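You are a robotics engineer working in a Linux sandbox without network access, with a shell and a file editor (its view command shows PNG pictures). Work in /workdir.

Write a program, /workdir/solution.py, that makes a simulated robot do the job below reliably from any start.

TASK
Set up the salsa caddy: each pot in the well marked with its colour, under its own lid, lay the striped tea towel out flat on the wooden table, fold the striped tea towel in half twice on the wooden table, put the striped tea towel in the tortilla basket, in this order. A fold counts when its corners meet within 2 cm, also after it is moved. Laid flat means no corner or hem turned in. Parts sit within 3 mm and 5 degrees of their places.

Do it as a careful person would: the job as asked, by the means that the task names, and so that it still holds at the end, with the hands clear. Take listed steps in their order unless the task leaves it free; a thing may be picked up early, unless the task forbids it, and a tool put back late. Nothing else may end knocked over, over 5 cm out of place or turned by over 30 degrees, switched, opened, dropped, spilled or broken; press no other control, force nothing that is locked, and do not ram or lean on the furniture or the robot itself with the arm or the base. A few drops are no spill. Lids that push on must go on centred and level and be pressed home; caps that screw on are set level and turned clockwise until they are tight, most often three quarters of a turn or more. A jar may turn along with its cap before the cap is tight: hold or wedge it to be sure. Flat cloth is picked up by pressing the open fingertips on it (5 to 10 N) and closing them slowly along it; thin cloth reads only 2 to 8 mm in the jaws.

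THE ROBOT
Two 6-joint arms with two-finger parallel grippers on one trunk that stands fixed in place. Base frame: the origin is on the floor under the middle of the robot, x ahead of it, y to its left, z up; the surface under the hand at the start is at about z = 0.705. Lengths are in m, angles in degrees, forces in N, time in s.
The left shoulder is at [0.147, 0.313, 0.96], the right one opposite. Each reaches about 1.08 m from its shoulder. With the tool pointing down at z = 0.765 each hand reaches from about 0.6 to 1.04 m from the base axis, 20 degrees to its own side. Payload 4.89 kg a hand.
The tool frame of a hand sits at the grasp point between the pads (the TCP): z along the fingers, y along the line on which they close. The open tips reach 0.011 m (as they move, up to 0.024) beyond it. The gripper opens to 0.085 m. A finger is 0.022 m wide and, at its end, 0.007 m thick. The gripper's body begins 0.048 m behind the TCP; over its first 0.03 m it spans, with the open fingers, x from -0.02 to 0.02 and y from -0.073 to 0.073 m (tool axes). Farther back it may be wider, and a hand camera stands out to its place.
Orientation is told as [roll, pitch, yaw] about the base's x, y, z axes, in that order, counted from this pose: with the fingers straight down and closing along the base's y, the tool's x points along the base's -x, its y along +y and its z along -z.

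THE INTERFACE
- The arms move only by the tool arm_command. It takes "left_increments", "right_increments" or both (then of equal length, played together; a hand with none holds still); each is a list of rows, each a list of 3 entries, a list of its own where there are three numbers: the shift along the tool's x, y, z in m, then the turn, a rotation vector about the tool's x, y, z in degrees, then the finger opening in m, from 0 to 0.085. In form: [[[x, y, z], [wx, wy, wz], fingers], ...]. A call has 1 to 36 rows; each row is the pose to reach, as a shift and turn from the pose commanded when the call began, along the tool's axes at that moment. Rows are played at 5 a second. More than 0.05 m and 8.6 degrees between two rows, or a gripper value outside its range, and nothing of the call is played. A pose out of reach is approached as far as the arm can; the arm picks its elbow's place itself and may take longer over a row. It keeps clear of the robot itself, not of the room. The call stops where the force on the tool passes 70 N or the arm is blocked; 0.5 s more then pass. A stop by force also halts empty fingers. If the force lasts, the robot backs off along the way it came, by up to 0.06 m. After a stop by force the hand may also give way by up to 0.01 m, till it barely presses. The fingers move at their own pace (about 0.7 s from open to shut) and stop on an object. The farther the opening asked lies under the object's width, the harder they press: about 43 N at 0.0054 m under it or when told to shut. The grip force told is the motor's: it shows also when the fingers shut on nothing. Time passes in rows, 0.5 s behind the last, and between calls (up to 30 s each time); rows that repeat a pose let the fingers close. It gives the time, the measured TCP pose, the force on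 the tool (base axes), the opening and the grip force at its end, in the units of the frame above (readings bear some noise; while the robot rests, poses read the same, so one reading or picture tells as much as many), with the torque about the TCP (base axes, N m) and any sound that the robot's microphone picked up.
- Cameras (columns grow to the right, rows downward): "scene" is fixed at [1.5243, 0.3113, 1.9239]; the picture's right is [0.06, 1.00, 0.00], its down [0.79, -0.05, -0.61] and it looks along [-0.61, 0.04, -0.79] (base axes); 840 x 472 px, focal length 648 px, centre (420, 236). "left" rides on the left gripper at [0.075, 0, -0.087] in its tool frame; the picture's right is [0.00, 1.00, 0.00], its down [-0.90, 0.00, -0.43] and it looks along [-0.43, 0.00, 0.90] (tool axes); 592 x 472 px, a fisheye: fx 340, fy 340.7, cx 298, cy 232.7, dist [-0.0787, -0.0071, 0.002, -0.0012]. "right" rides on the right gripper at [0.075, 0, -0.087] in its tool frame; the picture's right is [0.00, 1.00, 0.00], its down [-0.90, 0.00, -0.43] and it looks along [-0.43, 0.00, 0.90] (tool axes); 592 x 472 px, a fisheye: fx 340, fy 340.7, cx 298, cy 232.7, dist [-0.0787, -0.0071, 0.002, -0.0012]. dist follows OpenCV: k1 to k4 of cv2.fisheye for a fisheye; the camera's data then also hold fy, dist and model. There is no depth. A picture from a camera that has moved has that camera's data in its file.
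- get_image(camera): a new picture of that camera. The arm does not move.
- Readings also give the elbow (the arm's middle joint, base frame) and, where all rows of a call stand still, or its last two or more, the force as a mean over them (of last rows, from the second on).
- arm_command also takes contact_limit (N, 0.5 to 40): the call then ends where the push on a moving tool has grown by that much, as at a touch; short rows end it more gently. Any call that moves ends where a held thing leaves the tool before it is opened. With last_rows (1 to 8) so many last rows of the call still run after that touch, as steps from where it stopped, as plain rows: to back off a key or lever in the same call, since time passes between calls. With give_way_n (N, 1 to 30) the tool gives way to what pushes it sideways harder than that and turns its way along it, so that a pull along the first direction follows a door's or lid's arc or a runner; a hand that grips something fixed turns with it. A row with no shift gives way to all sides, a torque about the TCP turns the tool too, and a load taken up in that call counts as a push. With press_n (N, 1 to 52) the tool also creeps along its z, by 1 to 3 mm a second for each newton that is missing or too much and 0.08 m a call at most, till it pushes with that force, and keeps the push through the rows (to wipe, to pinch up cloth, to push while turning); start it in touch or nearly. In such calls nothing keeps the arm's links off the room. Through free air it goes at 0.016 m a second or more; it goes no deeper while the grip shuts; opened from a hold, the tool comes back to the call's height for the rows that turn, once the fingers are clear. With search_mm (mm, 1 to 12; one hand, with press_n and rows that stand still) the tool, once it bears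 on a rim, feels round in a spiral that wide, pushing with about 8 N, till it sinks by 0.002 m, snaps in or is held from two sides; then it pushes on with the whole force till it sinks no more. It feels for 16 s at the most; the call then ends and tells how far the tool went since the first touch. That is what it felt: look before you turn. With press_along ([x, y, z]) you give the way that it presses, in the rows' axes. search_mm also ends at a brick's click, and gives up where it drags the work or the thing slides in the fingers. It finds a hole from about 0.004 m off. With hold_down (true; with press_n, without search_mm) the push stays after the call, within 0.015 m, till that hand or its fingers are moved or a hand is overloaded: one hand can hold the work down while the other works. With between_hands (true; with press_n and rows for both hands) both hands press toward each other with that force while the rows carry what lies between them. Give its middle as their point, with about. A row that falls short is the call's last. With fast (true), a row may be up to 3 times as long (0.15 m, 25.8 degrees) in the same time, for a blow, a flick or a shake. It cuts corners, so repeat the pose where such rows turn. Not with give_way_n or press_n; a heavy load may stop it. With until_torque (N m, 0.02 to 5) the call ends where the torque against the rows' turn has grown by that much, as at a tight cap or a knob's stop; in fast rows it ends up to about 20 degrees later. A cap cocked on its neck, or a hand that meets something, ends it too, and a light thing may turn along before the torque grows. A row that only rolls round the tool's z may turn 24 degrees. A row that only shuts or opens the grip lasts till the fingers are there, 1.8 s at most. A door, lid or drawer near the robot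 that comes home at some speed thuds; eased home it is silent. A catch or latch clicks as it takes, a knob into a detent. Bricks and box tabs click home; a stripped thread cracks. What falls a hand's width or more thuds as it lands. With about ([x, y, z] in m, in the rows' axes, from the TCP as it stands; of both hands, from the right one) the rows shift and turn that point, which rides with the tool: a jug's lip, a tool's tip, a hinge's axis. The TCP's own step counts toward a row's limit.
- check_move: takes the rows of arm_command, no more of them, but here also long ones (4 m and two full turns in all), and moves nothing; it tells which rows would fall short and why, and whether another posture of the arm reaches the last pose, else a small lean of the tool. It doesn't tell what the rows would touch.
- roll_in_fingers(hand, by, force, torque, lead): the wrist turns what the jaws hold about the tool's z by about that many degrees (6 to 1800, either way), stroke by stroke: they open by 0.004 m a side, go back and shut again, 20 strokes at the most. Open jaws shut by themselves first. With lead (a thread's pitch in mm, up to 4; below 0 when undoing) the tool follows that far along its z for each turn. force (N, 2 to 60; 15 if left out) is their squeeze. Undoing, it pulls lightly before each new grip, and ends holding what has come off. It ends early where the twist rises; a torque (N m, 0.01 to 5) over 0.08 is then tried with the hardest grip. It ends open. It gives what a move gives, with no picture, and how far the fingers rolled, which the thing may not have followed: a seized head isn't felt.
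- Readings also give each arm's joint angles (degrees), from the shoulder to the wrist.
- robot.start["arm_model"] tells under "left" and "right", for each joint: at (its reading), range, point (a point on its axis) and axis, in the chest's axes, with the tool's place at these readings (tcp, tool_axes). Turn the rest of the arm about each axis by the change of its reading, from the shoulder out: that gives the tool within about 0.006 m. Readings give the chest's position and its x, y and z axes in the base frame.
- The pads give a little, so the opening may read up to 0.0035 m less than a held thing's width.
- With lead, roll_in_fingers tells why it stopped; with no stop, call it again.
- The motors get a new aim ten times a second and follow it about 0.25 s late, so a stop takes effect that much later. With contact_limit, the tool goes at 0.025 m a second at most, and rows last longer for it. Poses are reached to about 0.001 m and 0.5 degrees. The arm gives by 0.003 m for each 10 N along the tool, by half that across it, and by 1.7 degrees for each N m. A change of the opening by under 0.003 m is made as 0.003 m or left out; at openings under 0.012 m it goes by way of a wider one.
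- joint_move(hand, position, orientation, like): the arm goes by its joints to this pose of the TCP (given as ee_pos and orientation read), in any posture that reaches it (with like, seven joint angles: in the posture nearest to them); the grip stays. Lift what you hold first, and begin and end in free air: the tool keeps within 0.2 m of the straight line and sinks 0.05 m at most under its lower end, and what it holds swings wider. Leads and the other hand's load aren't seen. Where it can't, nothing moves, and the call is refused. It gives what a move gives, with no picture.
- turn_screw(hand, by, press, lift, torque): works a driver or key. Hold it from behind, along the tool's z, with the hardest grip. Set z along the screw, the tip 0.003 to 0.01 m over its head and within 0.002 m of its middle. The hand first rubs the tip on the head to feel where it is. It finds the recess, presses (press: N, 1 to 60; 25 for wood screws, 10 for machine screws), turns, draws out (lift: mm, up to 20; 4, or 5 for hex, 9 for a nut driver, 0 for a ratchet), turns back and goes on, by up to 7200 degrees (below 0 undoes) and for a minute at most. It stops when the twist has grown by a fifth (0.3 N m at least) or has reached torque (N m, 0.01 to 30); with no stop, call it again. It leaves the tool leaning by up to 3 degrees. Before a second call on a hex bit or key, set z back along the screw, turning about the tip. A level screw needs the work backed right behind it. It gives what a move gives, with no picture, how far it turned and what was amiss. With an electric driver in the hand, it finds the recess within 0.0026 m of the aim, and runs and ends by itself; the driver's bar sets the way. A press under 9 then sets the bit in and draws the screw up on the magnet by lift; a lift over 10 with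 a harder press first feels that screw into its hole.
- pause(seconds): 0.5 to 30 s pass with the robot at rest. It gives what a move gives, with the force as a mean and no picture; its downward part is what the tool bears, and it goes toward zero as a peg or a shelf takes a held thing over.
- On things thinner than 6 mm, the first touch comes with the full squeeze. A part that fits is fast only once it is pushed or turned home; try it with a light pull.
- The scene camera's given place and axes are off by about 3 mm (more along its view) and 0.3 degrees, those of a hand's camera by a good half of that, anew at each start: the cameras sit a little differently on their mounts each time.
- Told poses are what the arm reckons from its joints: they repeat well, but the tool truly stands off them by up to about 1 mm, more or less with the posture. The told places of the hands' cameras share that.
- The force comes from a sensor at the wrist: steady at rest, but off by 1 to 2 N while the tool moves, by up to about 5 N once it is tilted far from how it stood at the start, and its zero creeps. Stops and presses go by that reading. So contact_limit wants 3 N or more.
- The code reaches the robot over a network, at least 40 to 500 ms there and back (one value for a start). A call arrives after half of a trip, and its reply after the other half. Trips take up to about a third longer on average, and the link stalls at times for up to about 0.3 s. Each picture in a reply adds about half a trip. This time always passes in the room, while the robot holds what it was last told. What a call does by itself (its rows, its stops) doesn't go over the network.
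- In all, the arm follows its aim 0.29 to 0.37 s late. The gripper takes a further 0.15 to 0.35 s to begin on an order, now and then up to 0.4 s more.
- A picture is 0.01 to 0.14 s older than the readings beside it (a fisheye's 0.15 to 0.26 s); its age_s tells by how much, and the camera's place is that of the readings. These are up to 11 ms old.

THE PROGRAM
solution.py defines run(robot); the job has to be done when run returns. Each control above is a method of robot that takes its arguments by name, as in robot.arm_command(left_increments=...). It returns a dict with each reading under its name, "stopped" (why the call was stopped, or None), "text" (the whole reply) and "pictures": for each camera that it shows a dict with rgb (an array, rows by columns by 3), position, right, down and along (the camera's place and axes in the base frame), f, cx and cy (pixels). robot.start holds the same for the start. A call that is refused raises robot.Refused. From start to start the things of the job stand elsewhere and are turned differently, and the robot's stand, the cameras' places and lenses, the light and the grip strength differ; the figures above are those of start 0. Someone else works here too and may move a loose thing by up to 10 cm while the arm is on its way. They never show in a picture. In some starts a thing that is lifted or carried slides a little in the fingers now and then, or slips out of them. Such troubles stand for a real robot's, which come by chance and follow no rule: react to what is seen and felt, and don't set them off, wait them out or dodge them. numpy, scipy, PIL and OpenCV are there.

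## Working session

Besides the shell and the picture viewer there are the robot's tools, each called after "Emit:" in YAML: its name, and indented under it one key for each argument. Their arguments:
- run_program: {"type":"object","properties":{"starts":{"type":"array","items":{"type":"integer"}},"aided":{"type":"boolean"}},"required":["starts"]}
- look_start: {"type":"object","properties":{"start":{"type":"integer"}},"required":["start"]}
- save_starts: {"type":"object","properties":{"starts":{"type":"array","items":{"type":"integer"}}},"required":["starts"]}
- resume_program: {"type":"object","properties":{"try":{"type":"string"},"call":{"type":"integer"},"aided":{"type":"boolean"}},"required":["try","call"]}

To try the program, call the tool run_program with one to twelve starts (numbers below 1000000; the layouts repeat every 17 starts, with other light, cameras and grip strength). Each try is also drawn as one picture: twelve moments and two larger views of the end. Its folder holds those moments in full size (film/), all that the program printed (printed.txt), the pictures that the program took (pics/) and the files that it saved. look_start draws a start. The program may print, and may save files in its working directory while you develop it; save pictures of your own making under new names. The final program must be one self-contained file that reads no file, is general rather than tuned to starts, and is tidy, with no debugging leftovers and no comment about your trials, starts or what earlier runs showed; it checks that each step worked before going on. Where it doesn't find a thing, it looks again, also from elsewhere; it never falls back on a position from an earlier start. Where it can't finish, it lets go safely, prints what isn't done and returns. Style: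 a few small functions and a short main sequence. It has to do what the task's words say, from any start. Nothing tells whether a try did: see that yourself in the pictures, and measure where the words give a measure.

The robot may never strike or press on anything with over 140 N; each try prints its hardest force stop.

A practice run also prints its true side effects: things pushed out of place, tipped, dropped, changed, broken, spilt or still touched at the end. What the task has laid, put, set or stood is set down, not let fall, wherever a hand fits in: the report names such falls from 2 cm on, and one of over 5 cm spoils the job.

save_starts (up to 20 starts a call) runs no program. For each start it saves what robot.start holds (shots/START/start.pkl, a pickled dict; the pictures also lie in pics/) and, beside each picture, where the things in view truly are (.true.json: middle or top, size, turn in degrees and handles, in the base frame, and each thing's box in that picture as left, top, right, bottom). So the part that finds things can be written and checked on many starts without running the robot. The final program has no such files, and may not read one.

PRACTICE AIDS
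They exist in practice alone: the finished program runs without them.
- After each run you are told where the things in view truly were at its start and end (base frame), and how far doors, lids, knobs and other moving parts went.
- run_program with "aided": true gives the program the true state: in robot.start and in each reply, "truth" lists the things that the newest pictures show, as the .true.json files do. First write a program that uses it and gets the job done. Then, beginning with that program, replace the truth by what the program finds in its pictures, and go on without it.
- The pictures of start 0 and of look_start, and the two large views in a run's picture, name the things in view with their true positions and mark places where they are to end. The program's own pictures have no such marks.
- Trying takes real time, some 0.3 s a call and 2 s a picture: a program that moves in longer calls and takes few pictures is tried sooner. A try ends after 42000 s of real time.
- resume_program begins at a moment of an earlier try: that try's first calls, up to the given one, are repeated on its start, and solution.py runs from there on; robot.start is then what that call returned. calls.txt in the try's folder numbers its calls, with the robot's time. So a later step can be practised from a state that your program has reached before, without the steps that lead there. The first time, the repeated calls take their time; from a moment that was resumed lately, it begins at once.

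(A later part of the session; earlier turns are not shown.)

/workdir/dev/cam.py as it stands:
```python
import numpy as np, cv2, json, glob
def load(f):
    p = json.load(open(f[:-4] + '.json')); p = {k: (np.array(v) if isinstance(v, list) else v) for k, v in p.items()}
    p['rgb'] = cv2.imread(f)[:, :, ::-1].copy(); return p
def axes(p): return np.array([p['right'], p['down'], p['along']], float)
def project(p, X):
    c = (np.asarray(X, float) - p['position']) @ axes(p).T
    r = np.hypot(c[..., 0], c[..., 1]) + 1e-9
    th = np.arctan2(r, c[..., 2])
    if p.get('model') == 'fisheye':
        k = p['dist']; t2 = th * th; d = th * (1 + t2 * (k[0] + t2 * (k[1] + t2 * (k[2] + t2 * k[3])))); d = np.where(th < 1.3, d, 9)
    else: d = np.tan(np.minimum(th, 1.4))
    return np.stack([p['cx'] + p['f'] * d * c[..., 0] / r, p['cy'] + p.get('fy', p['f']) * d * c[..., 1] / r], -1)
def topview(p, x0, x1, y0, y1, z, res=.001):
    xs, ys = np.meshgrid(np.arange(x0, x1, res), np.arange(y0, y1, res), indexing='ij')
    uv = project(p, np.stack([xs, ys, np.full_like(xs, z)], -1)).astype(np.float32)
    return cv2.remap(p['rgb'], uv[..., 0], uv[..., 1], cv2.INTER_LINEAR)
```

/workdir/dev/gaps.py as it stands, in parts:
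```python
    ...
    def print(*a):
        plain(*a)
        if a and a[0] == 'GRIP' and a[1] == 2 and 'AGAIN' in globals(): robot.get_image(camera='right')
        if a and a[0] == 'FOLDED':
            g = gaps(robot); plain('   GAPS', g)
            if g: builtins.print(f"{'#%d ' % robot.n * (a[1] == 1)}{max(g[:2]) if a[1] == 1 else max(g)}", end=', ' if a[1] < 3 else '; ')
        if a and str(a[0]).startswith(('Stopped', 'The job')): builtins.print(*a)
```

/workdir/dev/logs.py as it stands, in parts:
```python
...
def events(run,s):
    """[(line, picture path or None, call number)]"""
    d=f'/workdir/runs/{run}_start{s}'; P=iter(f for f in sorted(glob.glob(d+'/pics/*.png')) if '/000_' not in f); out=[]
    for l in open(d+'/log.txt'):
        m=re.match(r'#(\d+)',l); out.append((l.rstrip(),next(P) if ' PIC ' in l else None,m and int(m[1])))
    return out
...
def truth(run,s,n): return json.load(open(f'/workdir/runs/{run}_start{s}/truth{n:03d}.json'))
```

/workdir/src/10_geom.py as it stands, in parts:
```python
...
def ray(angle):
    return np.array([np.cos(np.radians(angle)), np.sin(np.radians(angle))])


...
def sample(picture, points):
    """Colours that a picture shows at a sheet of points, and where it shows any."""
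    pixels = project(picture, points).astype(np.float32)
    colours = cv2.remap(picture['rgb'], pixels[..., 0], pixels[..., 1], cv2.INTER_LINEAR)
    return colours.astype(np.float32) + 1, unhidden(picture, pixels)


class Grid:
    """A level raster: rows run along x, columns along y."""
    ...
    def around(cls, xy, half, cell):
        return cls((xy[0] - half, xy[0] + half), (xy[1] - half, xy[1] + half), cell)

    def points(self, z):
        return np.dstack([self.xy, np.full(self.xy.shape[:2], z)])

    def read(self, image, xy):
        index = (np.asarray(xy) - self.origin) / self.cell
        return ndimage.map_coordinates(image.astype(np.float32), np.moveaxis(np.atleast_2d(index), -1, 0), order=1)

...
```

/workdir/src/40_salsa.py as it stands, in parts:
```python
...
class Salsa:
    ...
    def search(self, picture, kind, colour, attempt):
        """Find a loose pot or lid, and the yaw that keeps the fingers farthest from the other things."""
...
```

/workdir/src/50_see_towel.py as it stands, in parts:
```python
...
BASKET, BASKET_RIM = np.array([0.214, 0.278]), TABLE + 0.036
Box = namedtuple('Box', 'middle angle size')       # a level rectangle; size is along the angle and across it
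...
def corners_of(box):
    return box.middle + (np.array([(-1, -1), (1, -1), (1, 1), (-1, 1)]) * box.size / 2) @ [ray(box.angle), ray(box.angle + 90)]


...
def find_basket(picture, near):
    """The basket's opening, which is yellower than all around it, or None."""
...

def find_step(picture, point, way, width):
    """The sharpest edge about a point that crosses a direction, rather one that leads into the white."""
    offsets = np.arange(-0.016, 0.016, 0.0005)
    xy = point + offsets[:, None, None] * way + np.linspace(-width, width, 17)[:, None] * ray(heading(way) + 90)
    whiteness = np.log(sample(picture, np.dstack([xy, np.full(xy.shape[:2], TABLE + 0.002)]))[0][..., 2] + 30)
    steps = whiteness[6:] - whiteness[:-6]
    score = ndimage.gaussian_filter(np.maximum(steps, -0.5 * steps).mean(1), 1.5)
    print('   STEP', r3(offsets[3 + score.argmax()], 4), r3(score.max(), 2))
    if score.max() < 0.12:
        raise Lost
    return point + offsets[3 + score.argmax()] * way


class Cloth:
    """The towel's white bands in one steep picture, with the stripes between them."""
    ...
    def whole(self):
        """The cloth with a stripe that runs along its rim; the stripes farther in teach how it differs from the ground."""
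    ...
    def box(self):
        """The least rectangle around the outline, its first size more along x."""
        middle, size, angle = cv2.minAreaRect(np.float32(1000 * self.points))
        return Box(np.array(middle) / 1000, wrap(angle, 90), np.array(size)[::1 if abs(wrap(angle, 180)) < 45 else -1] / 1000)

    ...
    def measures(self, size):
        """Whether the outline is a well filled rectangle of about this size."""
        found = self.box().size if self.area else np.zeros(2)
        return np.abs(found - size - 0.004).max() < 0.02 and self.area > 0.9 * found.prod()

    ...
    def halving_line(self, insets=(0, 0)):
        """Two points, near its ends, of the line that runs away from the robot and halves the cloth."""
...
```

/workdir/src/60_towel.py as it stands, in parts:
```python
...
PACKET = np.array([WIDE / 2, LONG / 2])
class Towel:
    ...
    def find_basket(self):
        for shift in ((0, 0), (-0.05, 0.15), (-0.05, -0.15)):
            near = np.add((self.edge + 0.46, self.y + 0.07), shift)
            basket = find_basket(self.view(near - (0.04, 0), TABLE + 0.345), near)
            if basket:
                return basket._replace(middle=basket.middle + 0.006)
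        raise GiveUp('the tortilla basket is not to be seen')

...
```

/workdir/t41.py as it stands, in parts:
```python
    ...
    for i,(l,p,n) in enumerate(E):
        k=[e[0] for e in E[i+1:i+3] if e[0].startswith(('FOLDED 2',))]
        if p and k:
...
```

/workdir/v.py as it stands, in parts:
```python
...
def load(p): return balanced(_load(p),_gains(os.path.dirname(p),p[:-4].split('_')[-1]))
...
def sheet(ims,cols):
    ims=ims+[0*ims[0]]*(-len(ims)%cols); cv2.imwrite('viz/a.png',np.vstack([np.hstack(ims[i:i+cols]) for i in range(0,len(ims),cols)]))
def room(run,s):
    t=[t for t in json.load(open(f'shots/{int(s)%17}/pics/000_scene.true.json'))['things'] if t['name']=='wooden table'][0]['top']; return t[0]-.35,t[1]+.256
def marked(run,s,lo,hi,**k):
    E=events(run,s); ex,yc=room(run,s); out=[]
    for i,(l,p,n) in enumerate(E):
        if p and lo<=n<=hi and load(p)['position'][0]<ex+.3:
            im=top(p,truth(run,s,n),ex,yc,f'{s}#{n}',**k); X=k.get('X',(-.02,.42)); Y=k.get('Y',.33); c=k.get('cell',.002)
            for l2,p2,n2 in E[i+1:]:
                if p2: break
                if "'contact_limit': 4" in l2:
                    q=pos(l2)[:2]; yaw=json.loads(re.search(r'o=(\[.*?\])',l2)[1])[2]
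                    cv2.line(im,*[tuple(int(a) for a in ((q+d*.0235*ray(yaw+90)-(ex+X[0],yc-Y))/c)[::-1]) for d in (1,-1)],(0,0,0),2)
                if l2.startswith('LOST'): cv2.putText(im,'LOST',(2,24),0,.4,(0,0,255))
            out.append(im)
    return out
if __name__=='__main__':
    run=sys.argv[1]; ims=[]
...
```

View /workdir/viz/a.png

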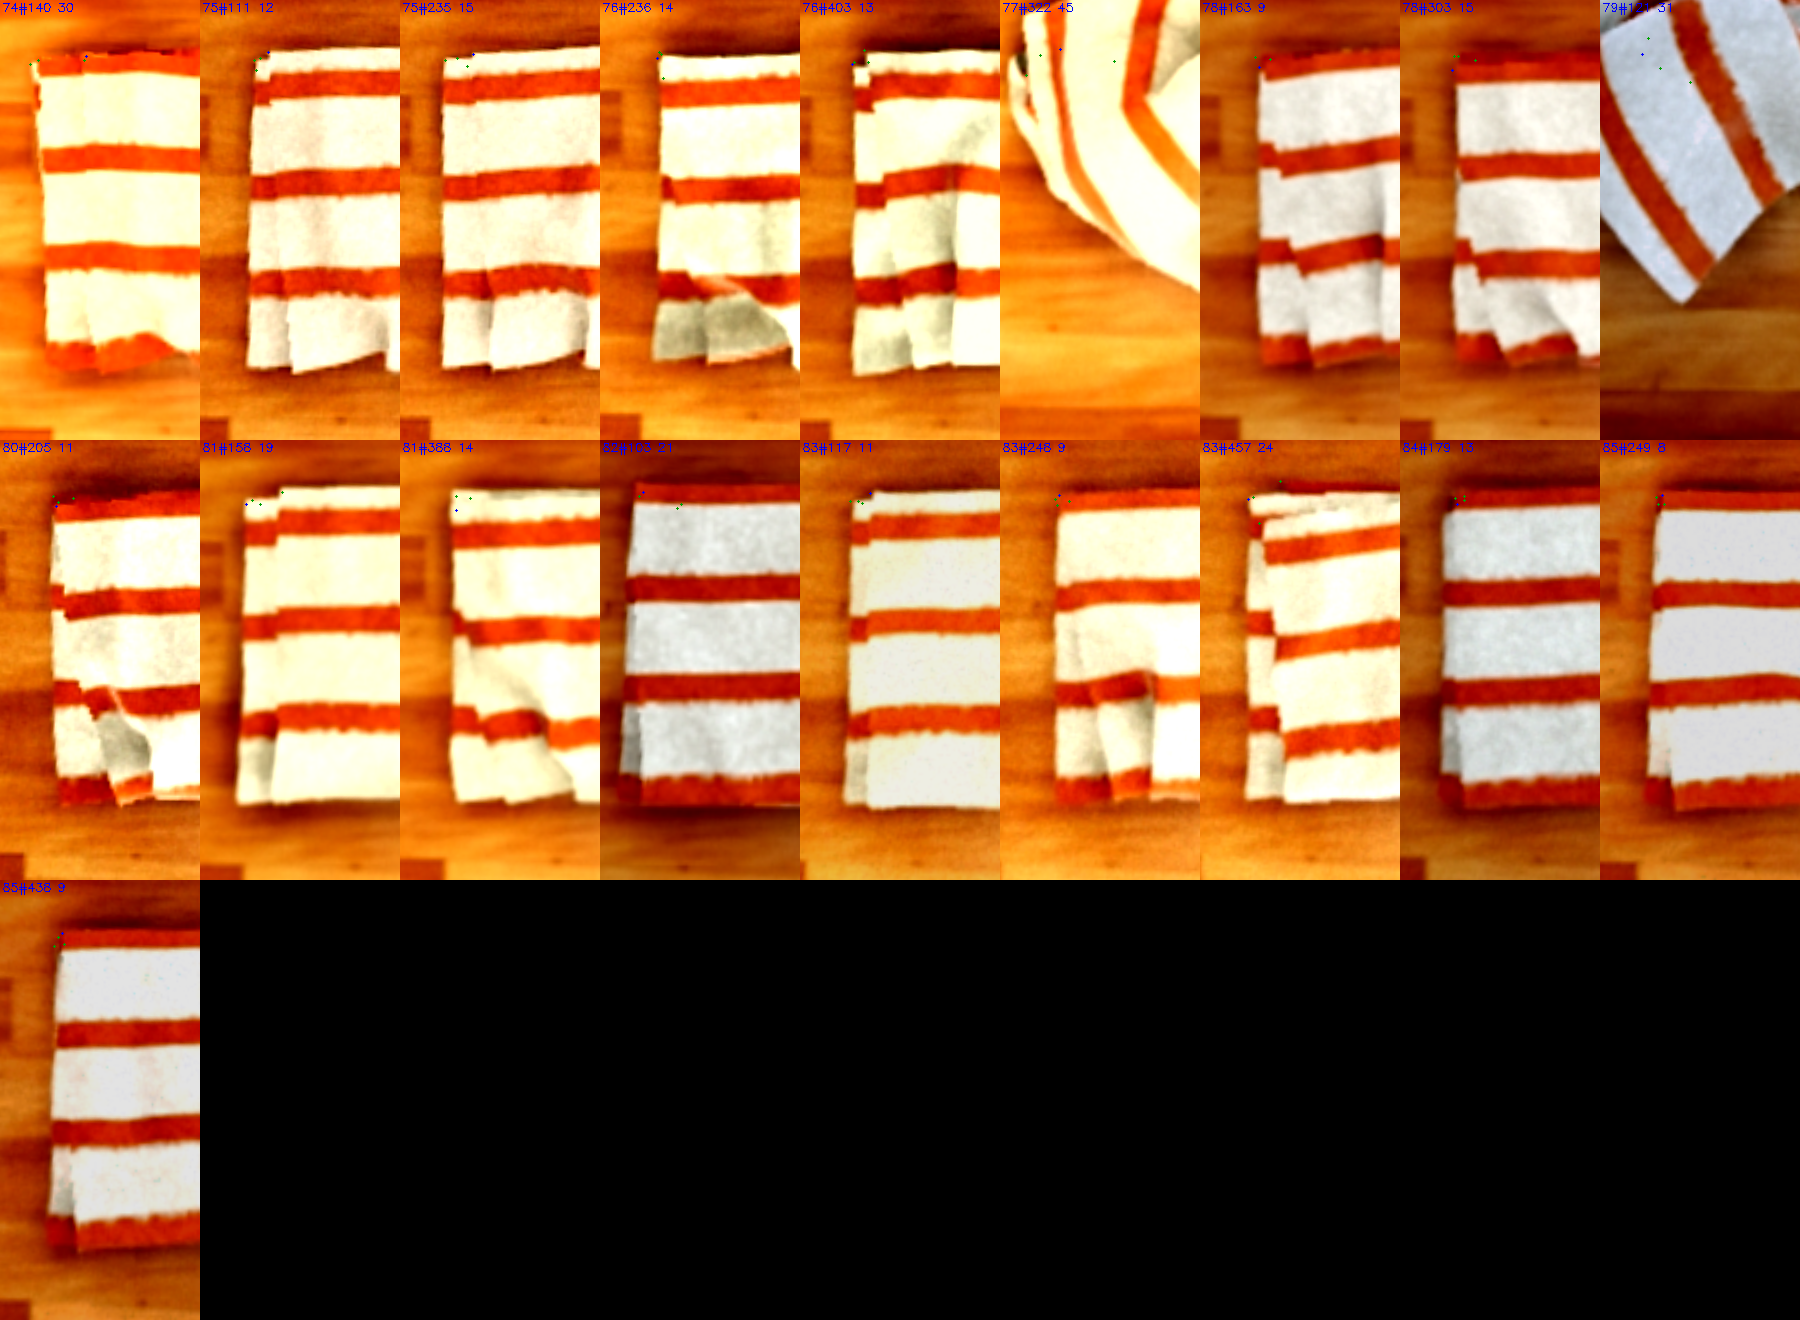

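```bash
cd /workdir; cat > t42.py <<'E'
import sys,glob,re,json,numpy as np
run=sys.argv[1]
for d in sorted(glob.glob(f'runs/{run}_start*')):
    last=None; n=0; out=''; L=open(d+'/log.txt').read().split('\n'); base=None
    def mv(): return ' '.join(str(np.round(1000*(last[k]-base[k])[:2]).astype(int).tolist()).replace(' ','') for k in (tr,tl,br,bl))
    for i,l in enumerate(L):
        if 'TOWEL' in l: last=np.array(json.loads(re.search(r'(\[\[.*\]\])',l)[1]))
        if l.startswith('#'): n=int(re.match(r'#(\d+)',l)[1])
        if l.startswith('FOLDED 1'):
            c=base=last; pairs=[]
            for a,b in ((0,1),(2,3)):
                t,b=(a,b) if c[a,2]>c[b,2] else (b,a); pairs.append((c[b,1],t,b))
            pairs.sort(); (_,tr,br),(_,tl,bl)=pairs
        if l.startswith('TOP'): out=f'{d[-2:]}#{n} TOP '+mv(); top=json.loads(re.findall(r'\[.*?\]',l)[0])
        if l.startswith('BOTTOM'): out+=' | SHIFT '+mv()+f" rim{1000*(json.loads(l[7:])[0]-top[0]):.0f}"; k=n
        if out and 'SHIFT' in out and 'REV' not in out and n==k+5: out+=' | REV '+mv()
        if l.startswith('GRIP 2'): print(out,'| GRIP',mv(),l[7:]); out=''
E
python3 t42.py 075
```

```text
74#118 TOP [-10,16] [-8,-17] [-5,7] [-4,-5] | SHIFT [-9,27] [-10,-26] [-5,7] [-4,-5] rim1 | REV [-7,24] [-7,-26] [-3,4] [-1,-2] | GRIP [-5,34] [-8,-43] [-5,20] [-5,-23] 0.0025 0.0019
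75#89 TOP [-10,15] [-11,-20] [-3,6] [-3,-6] | SHIFT [-10,27] [-10,-31] [-3,6] [-3,-6] rim-7 | REV [-7,15] [-3,-15] [0,1] [0,-1] | GRIP [-3,28] [-2,-35] [0,20] [-1,-24] 0.0028 0.0048
75#213 TOP [-9,15] [-10,-18] [-3,6] [-3,-5] | SHIFT [-10,24] [-10,-30] [-3,6] [-3,-5] rim3 | REV [-9,27] [-6,-28] [-1,4] [-1,-3] | GRIP [-5,38] [-4,-42] [0,22] [0,-22] 0.0028 0.0037
76#113 TOP [-11,31] [-9,-27] [-11,31] [-8,-27] | SHIFT [-1,39] [0,-34] [-1,37] [1,-34] rim14 | REV [15,19] [6,-31] [16,17] [7,-32] | GRIP [16,42] [25,-25] [17,34] [24,-26] 0.0016 0.0041
76#214 TOP [-8,17] [-9,-17] [-5,7] [-3,-5] | SHIFT [-10,29] [-9,-28] [-4,7] [-2,-6] rim-1 | REV [-8,23] [-8,-28] [-2,2] [-1,-2] | GRIP [-5,40] [-6,-38] [-1,25] [-1,-20] 0.0027 0.0041
76#381 TOP [-10,17] [-9,-17] [-4,7] [-2,-7] | SHIFT [-10,29] [-10,-26] [-4,7] [-2,-8] rim2 | REV [-7,24] [-8,-27] [-1,2] [-2,-7] | GRIP [-4,39] [-5,-39] [1,22] [0,-23] 0.0027 0.0041
77#300 TOP [-3,7] [-2,-3] [-6,6] [-7,-17] | SHIFT [-3,7] [-1,-3] [-8,11] [-10,-27] rim-2 | REV [0,1] [-1,-1] [-4,5] [-9,-29] | GRIP [1,19] [0,-18] [1,21] [-7,-43] 0.0016 0.0044
78#141 TOP [-8,16] [-9,-17] [-4,7] [-2,-4] | SHIFT [-9,28] [-9,-27] [-4,7] [-2,-4] rim2 | REV [-3,19] [-7,-30] [-1,3] [-1,-3] | GRIP [-2,33] [-5,-44] [-2,24] [1,-19] 0.0029 0.0049
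78#281 TOP [-6,14] [-9,-16] [-3,6] [-2,-4] | SHIFT [-5,24] [-11,-27] [-2,6] [-2,-4] rim1 | REV [0,25] [-8,-29] [-1,3] [0,-2] | GRIP [2,36] [-5,-42] [0,22] [2,-18] 0.0023 0.0032
79#100 TOP [-7,15] [-9,-17] [-4,7] [-3,-5] | SHIFT [-8,25] [-10,-27] [-3,7] [-3,-5] rim2 | REV [-1,17] [-9,-25] [2,-1] [-2,-4] | GRIP [-6,38] [-6,-36] [-4,22] [0,-21] 0.0024 0.004
80#183 TOP [-6,13] [-11,-20] [-3,6] [-2,-4] | SHIFT [-5,23] [-12,-29] [-2,6] [-2,-4] rim3 | REV [-1,26] [-9,-31] [0,1] [0,-3] | GRIP [4,33] [-6,-42] [3,17] [1,-24] 0.0029 0.0023
80#362 TOP [-1,4] [-9,-16] [-9,15] [-4,-5] | SHIFT [-1,5] [-9,-29] [-9,24] [-4,-5] rim-2 | REV [0,2] [-7,-27] [-7,24] [-2,-2] | GRIP [0,20] [-7,-45] [-6,36] [-1,-21] 0.002 0.0041
81#136 TOP [-11,17] [-10,-17] [-4,6] [-4,-6] | SHIFT [-12,26] [-8,-28] [-4,6] [-4,-6] rim0 | REV [-11,24] [-6,-25] [-2,4] [-2,-3] | GRIP [-9,37] [-4,-40] [-3,21] [-1,-23] 0.0025 0.0053
81#366 TOP [-8,12] [-11,-19] [-5,8] [-5,-7] | SHIFT [-7,23] [-11,-29] [-5,8] [-5,-7] rim1 | REV [-5,19] [-10,-30] [-2,4] [-4,-5] | GRIP [-3,32] [-11,-44] [-2,20] [-6,-23] 0.0025 0.0056
82#81 TOP [-9,15] [-14,-19] [-4,6] [-2,-2] | SHIFT [-8,25] [-15,-30] [-4,6] [-1,-2] rim3 | REV [-4,24] [-14,-31] [-1,1] [-1,0] | GRIP [9,35] [-11,-47] [7,23] [1,-23] 0.0028 0.004
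83#95 TOP [-13,19] [-13,-17] [-11,14] [-12,-10] | SHIFT [-13,28] [-13,-29] [-11,14] [-12,-10] rim-3 | REV [-12,26] [-9,-21] [-10,10] [-7,-2] | GRIP [-7,37] [-6,-36] [-6,25] [-7,-22] 0.0028 0.0037
83#226 TOP [-8,14] [-14,-20] [-4,7] [-6,-9] | SHIFT [-5,23] [-14,-31] [-3,6] [-5,-10] rim2 | REV [0,17] [-12,-28] [1,0] [-3,-6] | GRIP [2,28] [-7,-42] [1,19] [0,-26] 0.0028 0.004
83#435 TOP [-9,16] [-9,-17] [-2,5] [-3,-5] | SHIFT [-10,26] [-9,-27] [-2,5] [-3,-5] rim0 | REV [-9,29] [-6,-27] [-2,4] [-1,-4] | GRIP [-7,44] [-4,-44] [0,22] [-1,-24] 0.0028 0.0047
84#157 TOP [-7,13] [-12,-19] [-4,7] [-10,-14] | SHIFT [-7,23] [-13,-28] [-3,4] [-8,-16] rim1 | REV [1,7] [-13,-38] [5,-9] [-7,-16] | GRIP [3,23] [-12,-56] [3,12] [-5,-36] 0.0029 0.0043
85#227 TOP [-8,16] [-8,-17] [-4,6] [-2,-4] | SHIFT [-7,26] [-10,-28] [-3,6] [-1,-4] rim1 | REV [-2,20] [-10,-30] [1,2] [-1,-4] | GRIP [-2,39] [-5,-43] [-2,24] [2,-21] 0.0019 0.0051
85#416 TOP [-9,17] [-8,-15] [-4,6] [-2,-4] | SHIFT [-7,25] [-9,-26] [-3,6] [-1,-4] rim3 | REV [-2,23] [-7,-29] [1,3] [1,-2] | GRIP [-3,39] [-4,-47] [-1,22] [3,-20] 0.0019 0.0038
```

```bash
cd /workdir && cat dev/logs.py; cat > t43.py <<'E'
import sys; sys.argv=['v']
src=open('v.py').read(); exec(src[:src.index("if __name__")])
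import pickle
D=[]
for run,S in (('075',range(74,86)),('049',range(62,74)),('017',range(50,62))):
  for s in S:
    for l,p,n in events(run,s):
        if not p or 'left' not in p: continue
        T=truth(run,s,n); b=[t for t in T if t['name']=='tortilla basket' and 'top' in t]
        if not b: continue
        pos_=json.load(open(p[:-4]+'.json'))['position']
        if abs(pos_[0]-b[0]['top'][0]+.1)<.08 and abs(pos_[1]-b[0]['top'][1])<.06:
            tw=[t for t in T if 'towel' in t['name']]
            inside=bool(tw) and tw[0]['middle'][0]>b[0]['top'][0]-.1
            D.append((run,s,n,p,b[0]['top'][:2],b[0]['yaw']+90,inside,pos_))
pickle.dump(D,open('viz/baskets.pkl','wb')); print_(len(D),sum(d[6] for d in D))
ims=[]
for d in D[::max(1,len(D)//24)][:24]:
    pic=load(d[3]); g=Grid((d[4][0]-.2,d[4][0]+.2-1e-4),(d[4][1]-.22,d[4][1]+.22-1e-4),.003)
    rgb,seen=sample(pic,g.points(BASKET_RIM)); y=np.log(rgb[...,1]**2/rgb[...,0]/rgb[...,2]); y=np.clip(y-np.median(y[seen]),-.05,.25)*seen
    a=np.uint8(rgb[...,::-1]-1); b=np.uint8(np.dstack([(y+.05)*800]*3))
    im=np.ascontiguousarray(np.hstack([a,b])); cv2.putText(im,f'{d[1]}#{d[2]}',(2,11),0,.4,(255,0,0)); ims.append(im)
sheet(ims,6)
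E
python3 t43.py
```

```text
import glob,re,json,sys,numpy as np
sys.path.insert(0,'/workdir/dev')
from cam import load
def events(run,s):
    """[(line, picture path or None, call number)]"""
    d=f'/workdir/runs/{run}_start{s}'; P=iter(f for f in sorted(glob.glob(d+'/pics/*.png')) if '/000_' not in f); out=[]
    for l in open(d+'/log.txt'):
        m=re.match(r'#(\d+)',l); out.append((l.rstrip(),next(P) if ' PIC ' in l else None,m and int(m[1])))
    return out
def pos(l): return np.array(json.loads(re.search(r' [lr] (\[.*?\])',l)[1]))
def truth(run,s,n): return json.load(open(f'/workdir/runs/{run}_start{s}/truth{n:03d}.json'))Traceback (most recent call last):
  File "/workdir/t43.py", line 14, in <module>
    inside=bool(tw) and tw[0]['middle'][0]>b[0]['top'][0]-.1
                        ~~~~~^^^^^^^^^^
KeyError: 'middle'
```

View /workdir/viz/a.png

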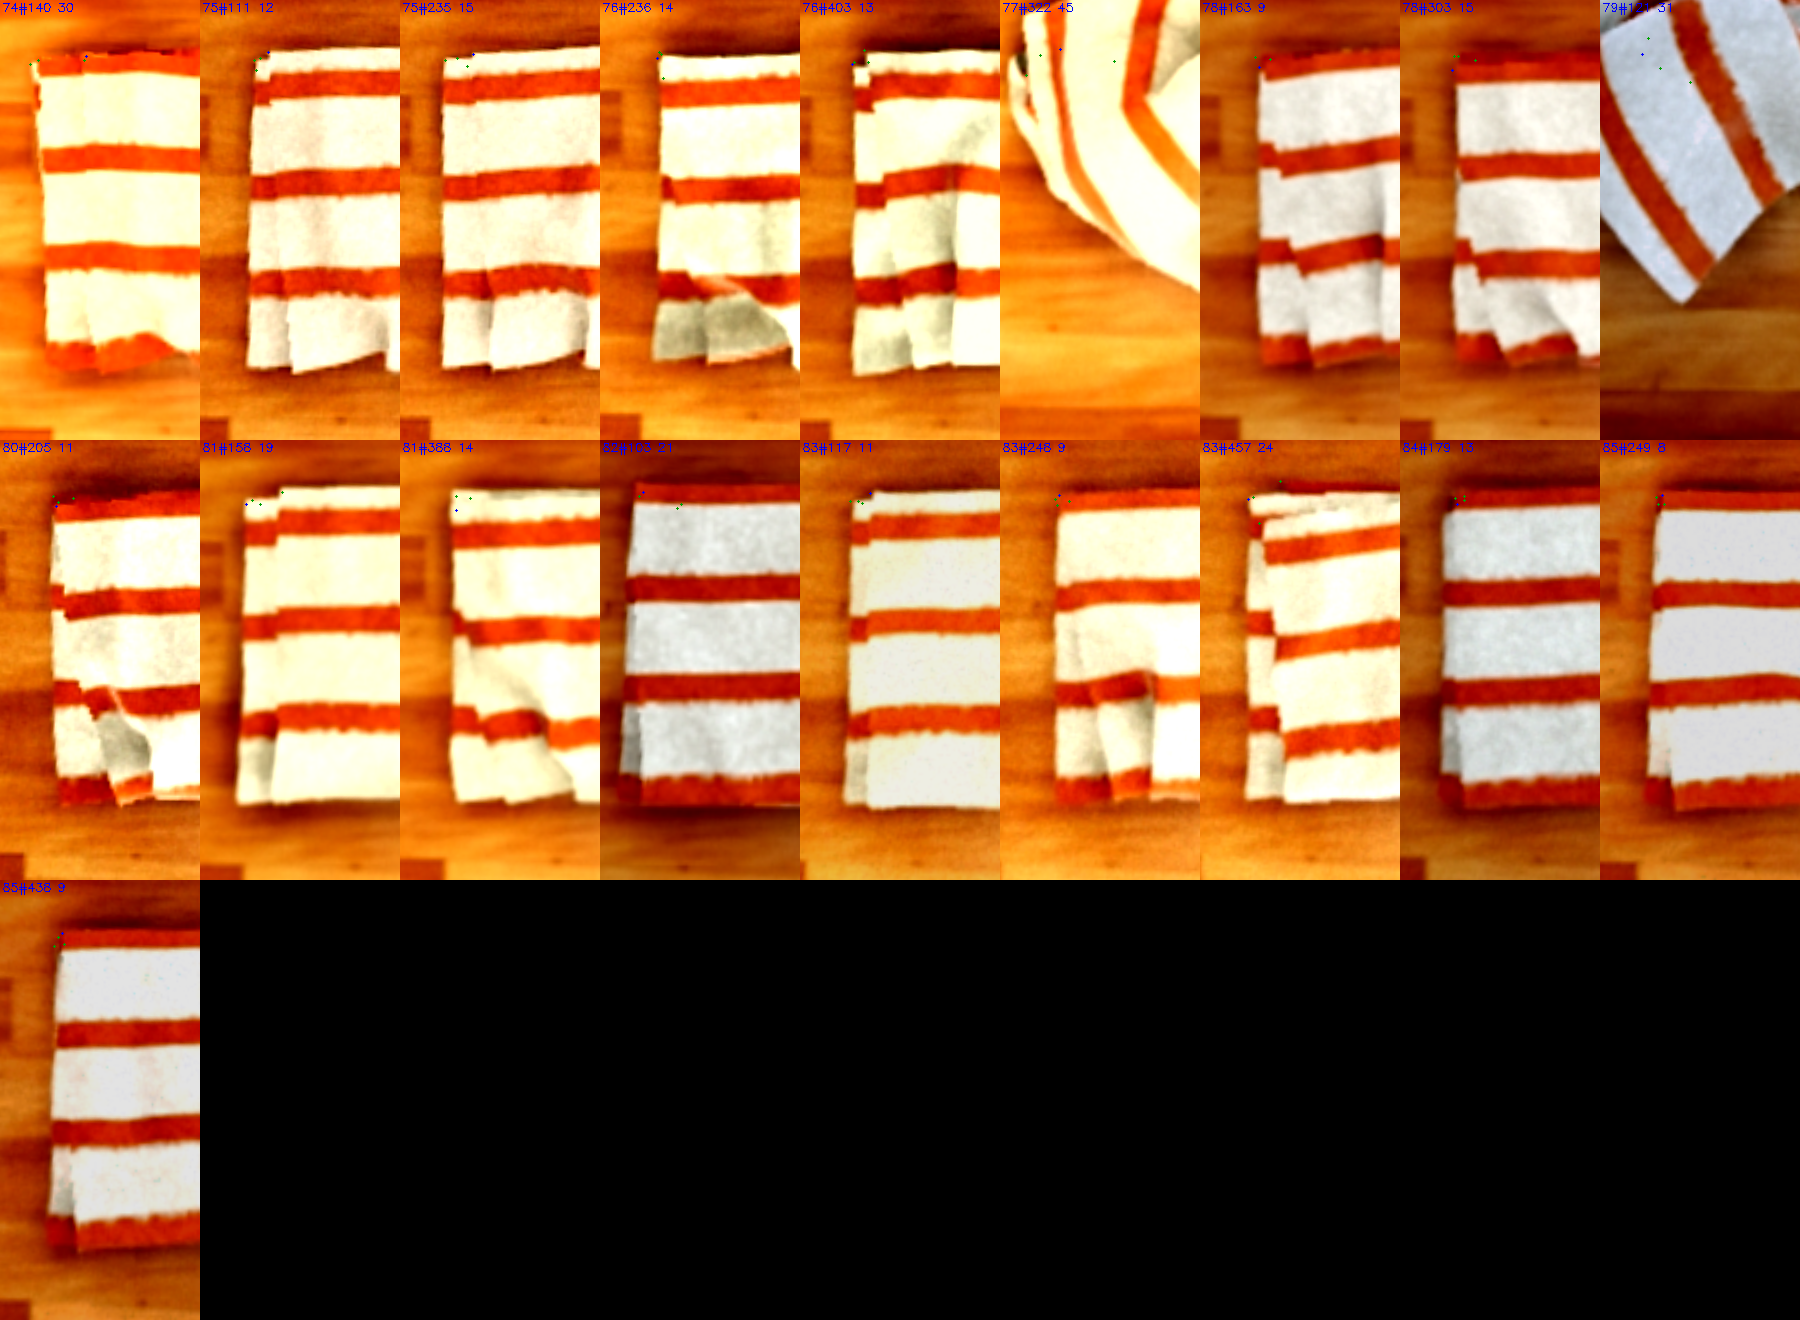

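```bash
cd /workdir && sed -i "s/tw\[0\]\['middle'\]\[0\]>b\[0\]\['top'\]\[0\]-.1/np.mean(tw[0]['own_corners'],0)[0]>b[0]['top'][0]-.12/" t43.py && python3 t43.py && cat > t44.py <<'E'
import sys; sys.argv=['v']
src=open('v.py').read(); exec(src[:src.index("if __name__")])
import pickle
D=pickle.load(open('viz/baskets.pkl','rb')); E=[]
for d in D:
    b=find_basket(load(d[3]),np.array(d[4])+(.02,-.03))
    E.append((*(1000*(b.middle-d[4])),b.angle-d[5],d[6]) if b else (99,99,99,d[6]))
    if np.abs(E[-1][:2]).max()>9 or abs(E[-1][2])>3: print_(d[:3],np.round(E[-1]),np.round(np.array(d[7][:2])-d[4],3))
E=np.array(E)
for k in (0,1): print_(k,(E[:,3]==k).sum(),np.percentile(E[E[:,3]==k,:3],(5,50,95),0).round(1).T.tolist())
E
python3 t44.py | tail -4
```

```text
150 43
('017', 59, 171) [-177.  308.  -10.    1.] [-0.112 -0.002]
('017', 60, 270) [ 99. 216. -16.   1.] [-0.119  0.005]
0 107 [[-8.2, -1.0, 5.0], [-9.7, -6.6, -3.9], [-1.5, 0.0, 1.5]]
1 43 [[-167.6, 39.6, 102.3], [-8.8, 212.4, 350.1], [-21.0, -15.0, 90.7]]
```

View /workdir/viz/a.png

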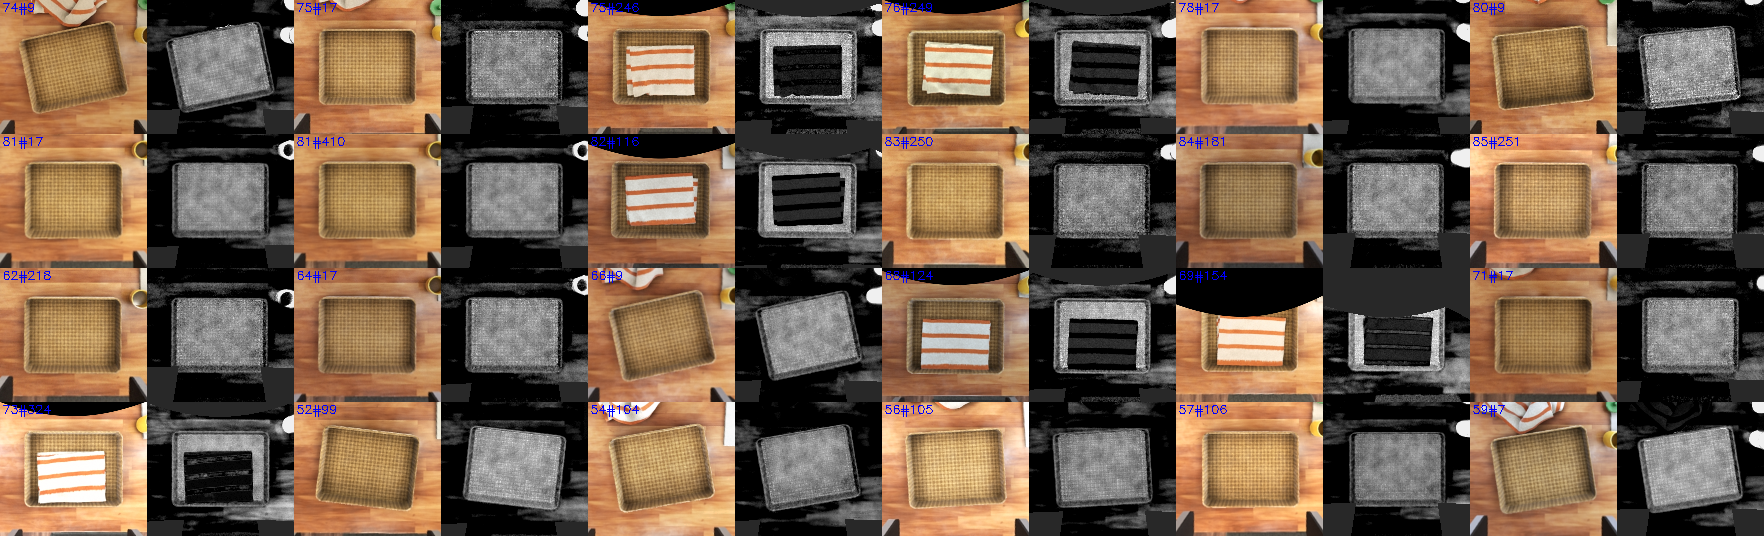

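```bash
cd /workdir && cat > t44.py <<'E'
import sys; A=list(map(float,sys.argv[1:])); sys.argv=['v']
src=open('v.py').read(); exec(src[:src.index("if __name__")])
import pickle
def find_basket(picture, near):
    grid, best = Grid.around((0, 0), 0.3, 0.003), (0.0, None)
    inner, rim, outer = (tuple(np.rint((BASKET[::-1] + margin) / grid.cell).astype(int) | 1) for margin in A[:3])
    for angle in np.arange(-36, 37, 1.5):
        xy = near + grid.xy @ np.array([ray(angle), ray(angle + 90)])
        rgb, seen = sample(picture, np.dstack([xy, np.full(xy.shape[:2], BASKET_RIM)]))
        yellow = np.log(rgb[..., 1] ** 2 / rgb[..., 0] / rgb[..., 2])
        yellow = np.clip(yellow - np.median(yellow[seen]), 0, A[3]) * seen
        sums = np.array([cv2.boxFilter(yellow, -1, size, normalize=False) for size in (inner, rim, outer)])
        wall, ground = np.diff(sums, axis=0) / np.diff(np.prod([inner, rim, outer], 1))[:, None, None]
        score = wall - ground
        if score.max() > best[0]:
            best = score.max(), Box(xy[np.unravel_index(score.argmax(), score.shape)], angle, BASKET)
    return best
D=pickle.load(open('viz/baskets.pkl','rb'))[::2]; E=[]
for d in D:
    s,b=find_basket(load(d[3]),np.array(d[4])+(.02,-.03))
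    E.append((*(1000*(b.middle-d[4])),b.angle-d[5],d[6],100*s) if b else (99,99,99,d[6],0))
    if np.abs(E[-1][:2]).max()>9 or abs(E[-1][2])>3: print_(d[:3],np.round(E[-1]),np.round(np.array(d[7][:2])-d[4],3))
E=np.array(E)
for k in (0,1): print_(A,k,(E[:,3]==k).sum(),np.percentile(E[E[:,3]==k][:,[0,1,2,4]],(0,50,100),0).round(1).T.tolist())
E
python3 t44.py -.024 .018 .05 .12 & python3 t44.py -.018 .012 .042 .1; wait
```

```text
('049', 73, 324) [-34.   0.   0.   1.   5.] [-0.062 -0.003]
[-0.024, 0.018, 0.05, 0.12] 0 54 [[-5.5, 2.0, 5.0], [-8.5, -2.6, 6.3], [-3.0, 0.0, 1.5], [5.7, 7.1, 8.0]]
[-0.024, 0.018, 0.05, 0.12] 1 21 [[-34.0, -0.3, 5.0], [-6.0, -2.4, 6.0], [-3.0, 0.0, 1.5], [4.0, 5.0, 6.8]]
('049', 73, 324) [-37.   0.   0.   1.   5.] [-0.062 -0.003]
[-0.018, 0.012, 0.042, 0.1] 0 54 [[-4.0, -1.0, 3.5], [-6.0, -2.5, 3.0], [-1.5, 0.0, 1.5], [5.7, 6.8, 7.9]]
[-0.018, 0.012, 0.042, 0.1] 1 21 [[-37.0, -1.0, 2.8], [-3.0, 0.0, 3.0], [-1.5, 0.0, 0.0], [4.4, 5.1, 6.5]]
```

```bash
cd /workdir && python3 - <<'E'
import re
s=open('src/50_see_towel.py').read()
a=s.index('def find_basket'); b=s.index('def find_step')
s=s[:a]+'''def find_basket(picture, near):
    """The basket by its walls, which are yellower than all around them, or None."""
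    grid, best = Grid.around((0, 0), 0.3, 0.003), (0.03, None)
    sizes = [tuple(np.rint((BASKET[::-1] + margin) / grid.cell).astype(int) | 1) for margin in (-0.018, 0.012, 0.042)]
    for angle in np.arange(-36, 37, 1.5):
        xy = near + grid.xy @ np.array([ray(angle), ray(angle + 90)])
        rgb, seen = sample(picture, np.dstack([xy, np.full(xy.shape[:2], BASKET_RIM)]))
        yellow = np.log(rgb[..., 1] ** 2 / rgb[..., 0] / rgb[..., 2])
        yellow = np.clip(yellow - np.median(yellow[seen]), 0, 0.1) * seen
        sums = [cv2.boxFilter(yellow, -1, size, normalize=False) for size in sizes]
        walls, ground = np.diff(sums, axis=0) / np.diff(np.prod(sizes, 1))[:, None, None]
        if np.max(walls - ground) > best[0]:
            best = np.max(walls - ground), Box(xy[np.unravel_index(np.argmax(walls - ground), walls.shape)], angle, BASKET)
    return best[1]


'''+s[b:]
open('src/50_see_towel.py','w').write(s)
E
cat > t45.py <<'E'
import sys; sys.argv=['v']
src=open('v.py').read(); exec(src[:src.index("if __name__")])
for s in range(74,86):
    E=events('075',s); ex,yc=room('075',s)
    for i,(l,p,n) in enumerate(E):
        k=[e[0] for e in E[i+1:i+3] if e[0].startswith(('FOLDED 2',))]
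        if p and k:
            rel=[e[0] for e in E[:i] if 'w=0.019' in e[0] or 'w=0.020' in e[0]][-6:-4]
            L,R=map(pos,rel)
            c=Cloth(load(p),Grid((ex,ex+.36),(yc-.275,yc+.275),.002)).whole(); b=c.box()
            if not c.measures(PACKET): continue
            K=corners_of(b); near=lambda h:c.points[np.abs(c.points[:,1]-h[1])<.012][:,0].max()-h[0]
            print_(s,n,'spine',np.round(1000*(c.halving_line()[1]-(L+R)[:2]/2)),'box',np.round(1000*(K[1]-R[:2])),np.round(1000*(K[2]-L[:2])),'fin',np.round(1000*np.array([near(R),near(L)])),round(b.angle,1),'span',round(L[1]-R[1],3))
E
python3 t45.py
```

```text
74 140 spine [ 8. -1.] box [ 10. -14.] [9. 9.] fin [8. 6.] 0.0 span 0.203
75 111 spine [10.  7.] box [12. -3.] [12. 17.] fin [11. 10.] 0.0 span 0.204
75 235 spine [11.  6.] box [11. -6.] [11. 17.] fin [ 9. 11.] 0.0 span 0.201Traceback (most recent call last):
  File "/workdir/t45.py", line 9, in <module>
    L,R=map(pos,rel)
    ^^^
ValueError: not enough values to unpack (expected 2, got 0)
```

```bash
cd /workdir && sed -i "s/            L,R=map(pos,rel)/            if len(rel)<2: continue\n            L,R=map(pos,rel)/" t45.py && python3 t45.py
```

```text
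74 140 spine [ 8. -1.] box [ 10. -14.] [9. 9.] fin [8. 6.] 0.0 span 0.203
75 111 spine [10.  7.] box [12. -3.] [12. 17.] fin [11. 10.] 0.0 span 0.204
75 235 spine [11.  6.] box [11. -6.] [11. 17.] fin [ 9. 11.] 0.0 span 0.201
76 236 spine [6. 5.] box [  8. -16.] [ 8. 25.] fin [0. 7.] 0.0 span 0.185
76 403 spine [4. 6.] box [  4. -13.] [ 8. 25.] fin [4. 7.] -0.8 span 0.185
78 163 spine [5. 9.] box [9. 2.] [ 9. 18.] fin [9. 8.] 0.0 span 0.204
78 303 spine [9. 9.] box [ 9. -1.] [12. 20.] fin [6. 9.] -1.1 span 0.201
80 205 spine [1. 4.] box [11. -4.] [ 6. 17.] fin [11.  7.] 1.2 span 0.2
81 158 spine [3. 3.] box [ 5. -9.] [11. 15.] fin [ 5. 10.] -1.8 span 0.201
81 388 spine [9. 8.] box [13. -4.] [12. 20.] fin [ 7. 12.] 0.0 span 0.198
82 103 spine [7. 5.] box [ 7. -9.] [19. 27.] fin [ 8. 18.] -3.0 span 0.203
83 117 spine [10.  3.] box [ 9. -5.] [13. 11.] fin [ 9. 12.] -1.3 span 0.206
83 248 spine [6. 7.] box [ 8. -3.] [11. 17.] fin [ 8. 10.] -0.8 span 0.201
83 457 spine [10.  6.] box [11. -5.] [13. 16.] fin [ 6. 12.] -0.6 span 0.201
84 179 spine [7. 3.] box [ 8. -7.] [11. 14.] fin [9. 9.] -0.7 span 0.202
85 249 spine [4. 7.] box [ 7. -2.] [ 9. 17.] fin [7. 8.] -0.9 span 0.204
85 438 spine [7. 7.] box [ 8. -4.] [ 9. 20.] fin [6. 9.] 0.0 span 0.199
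```

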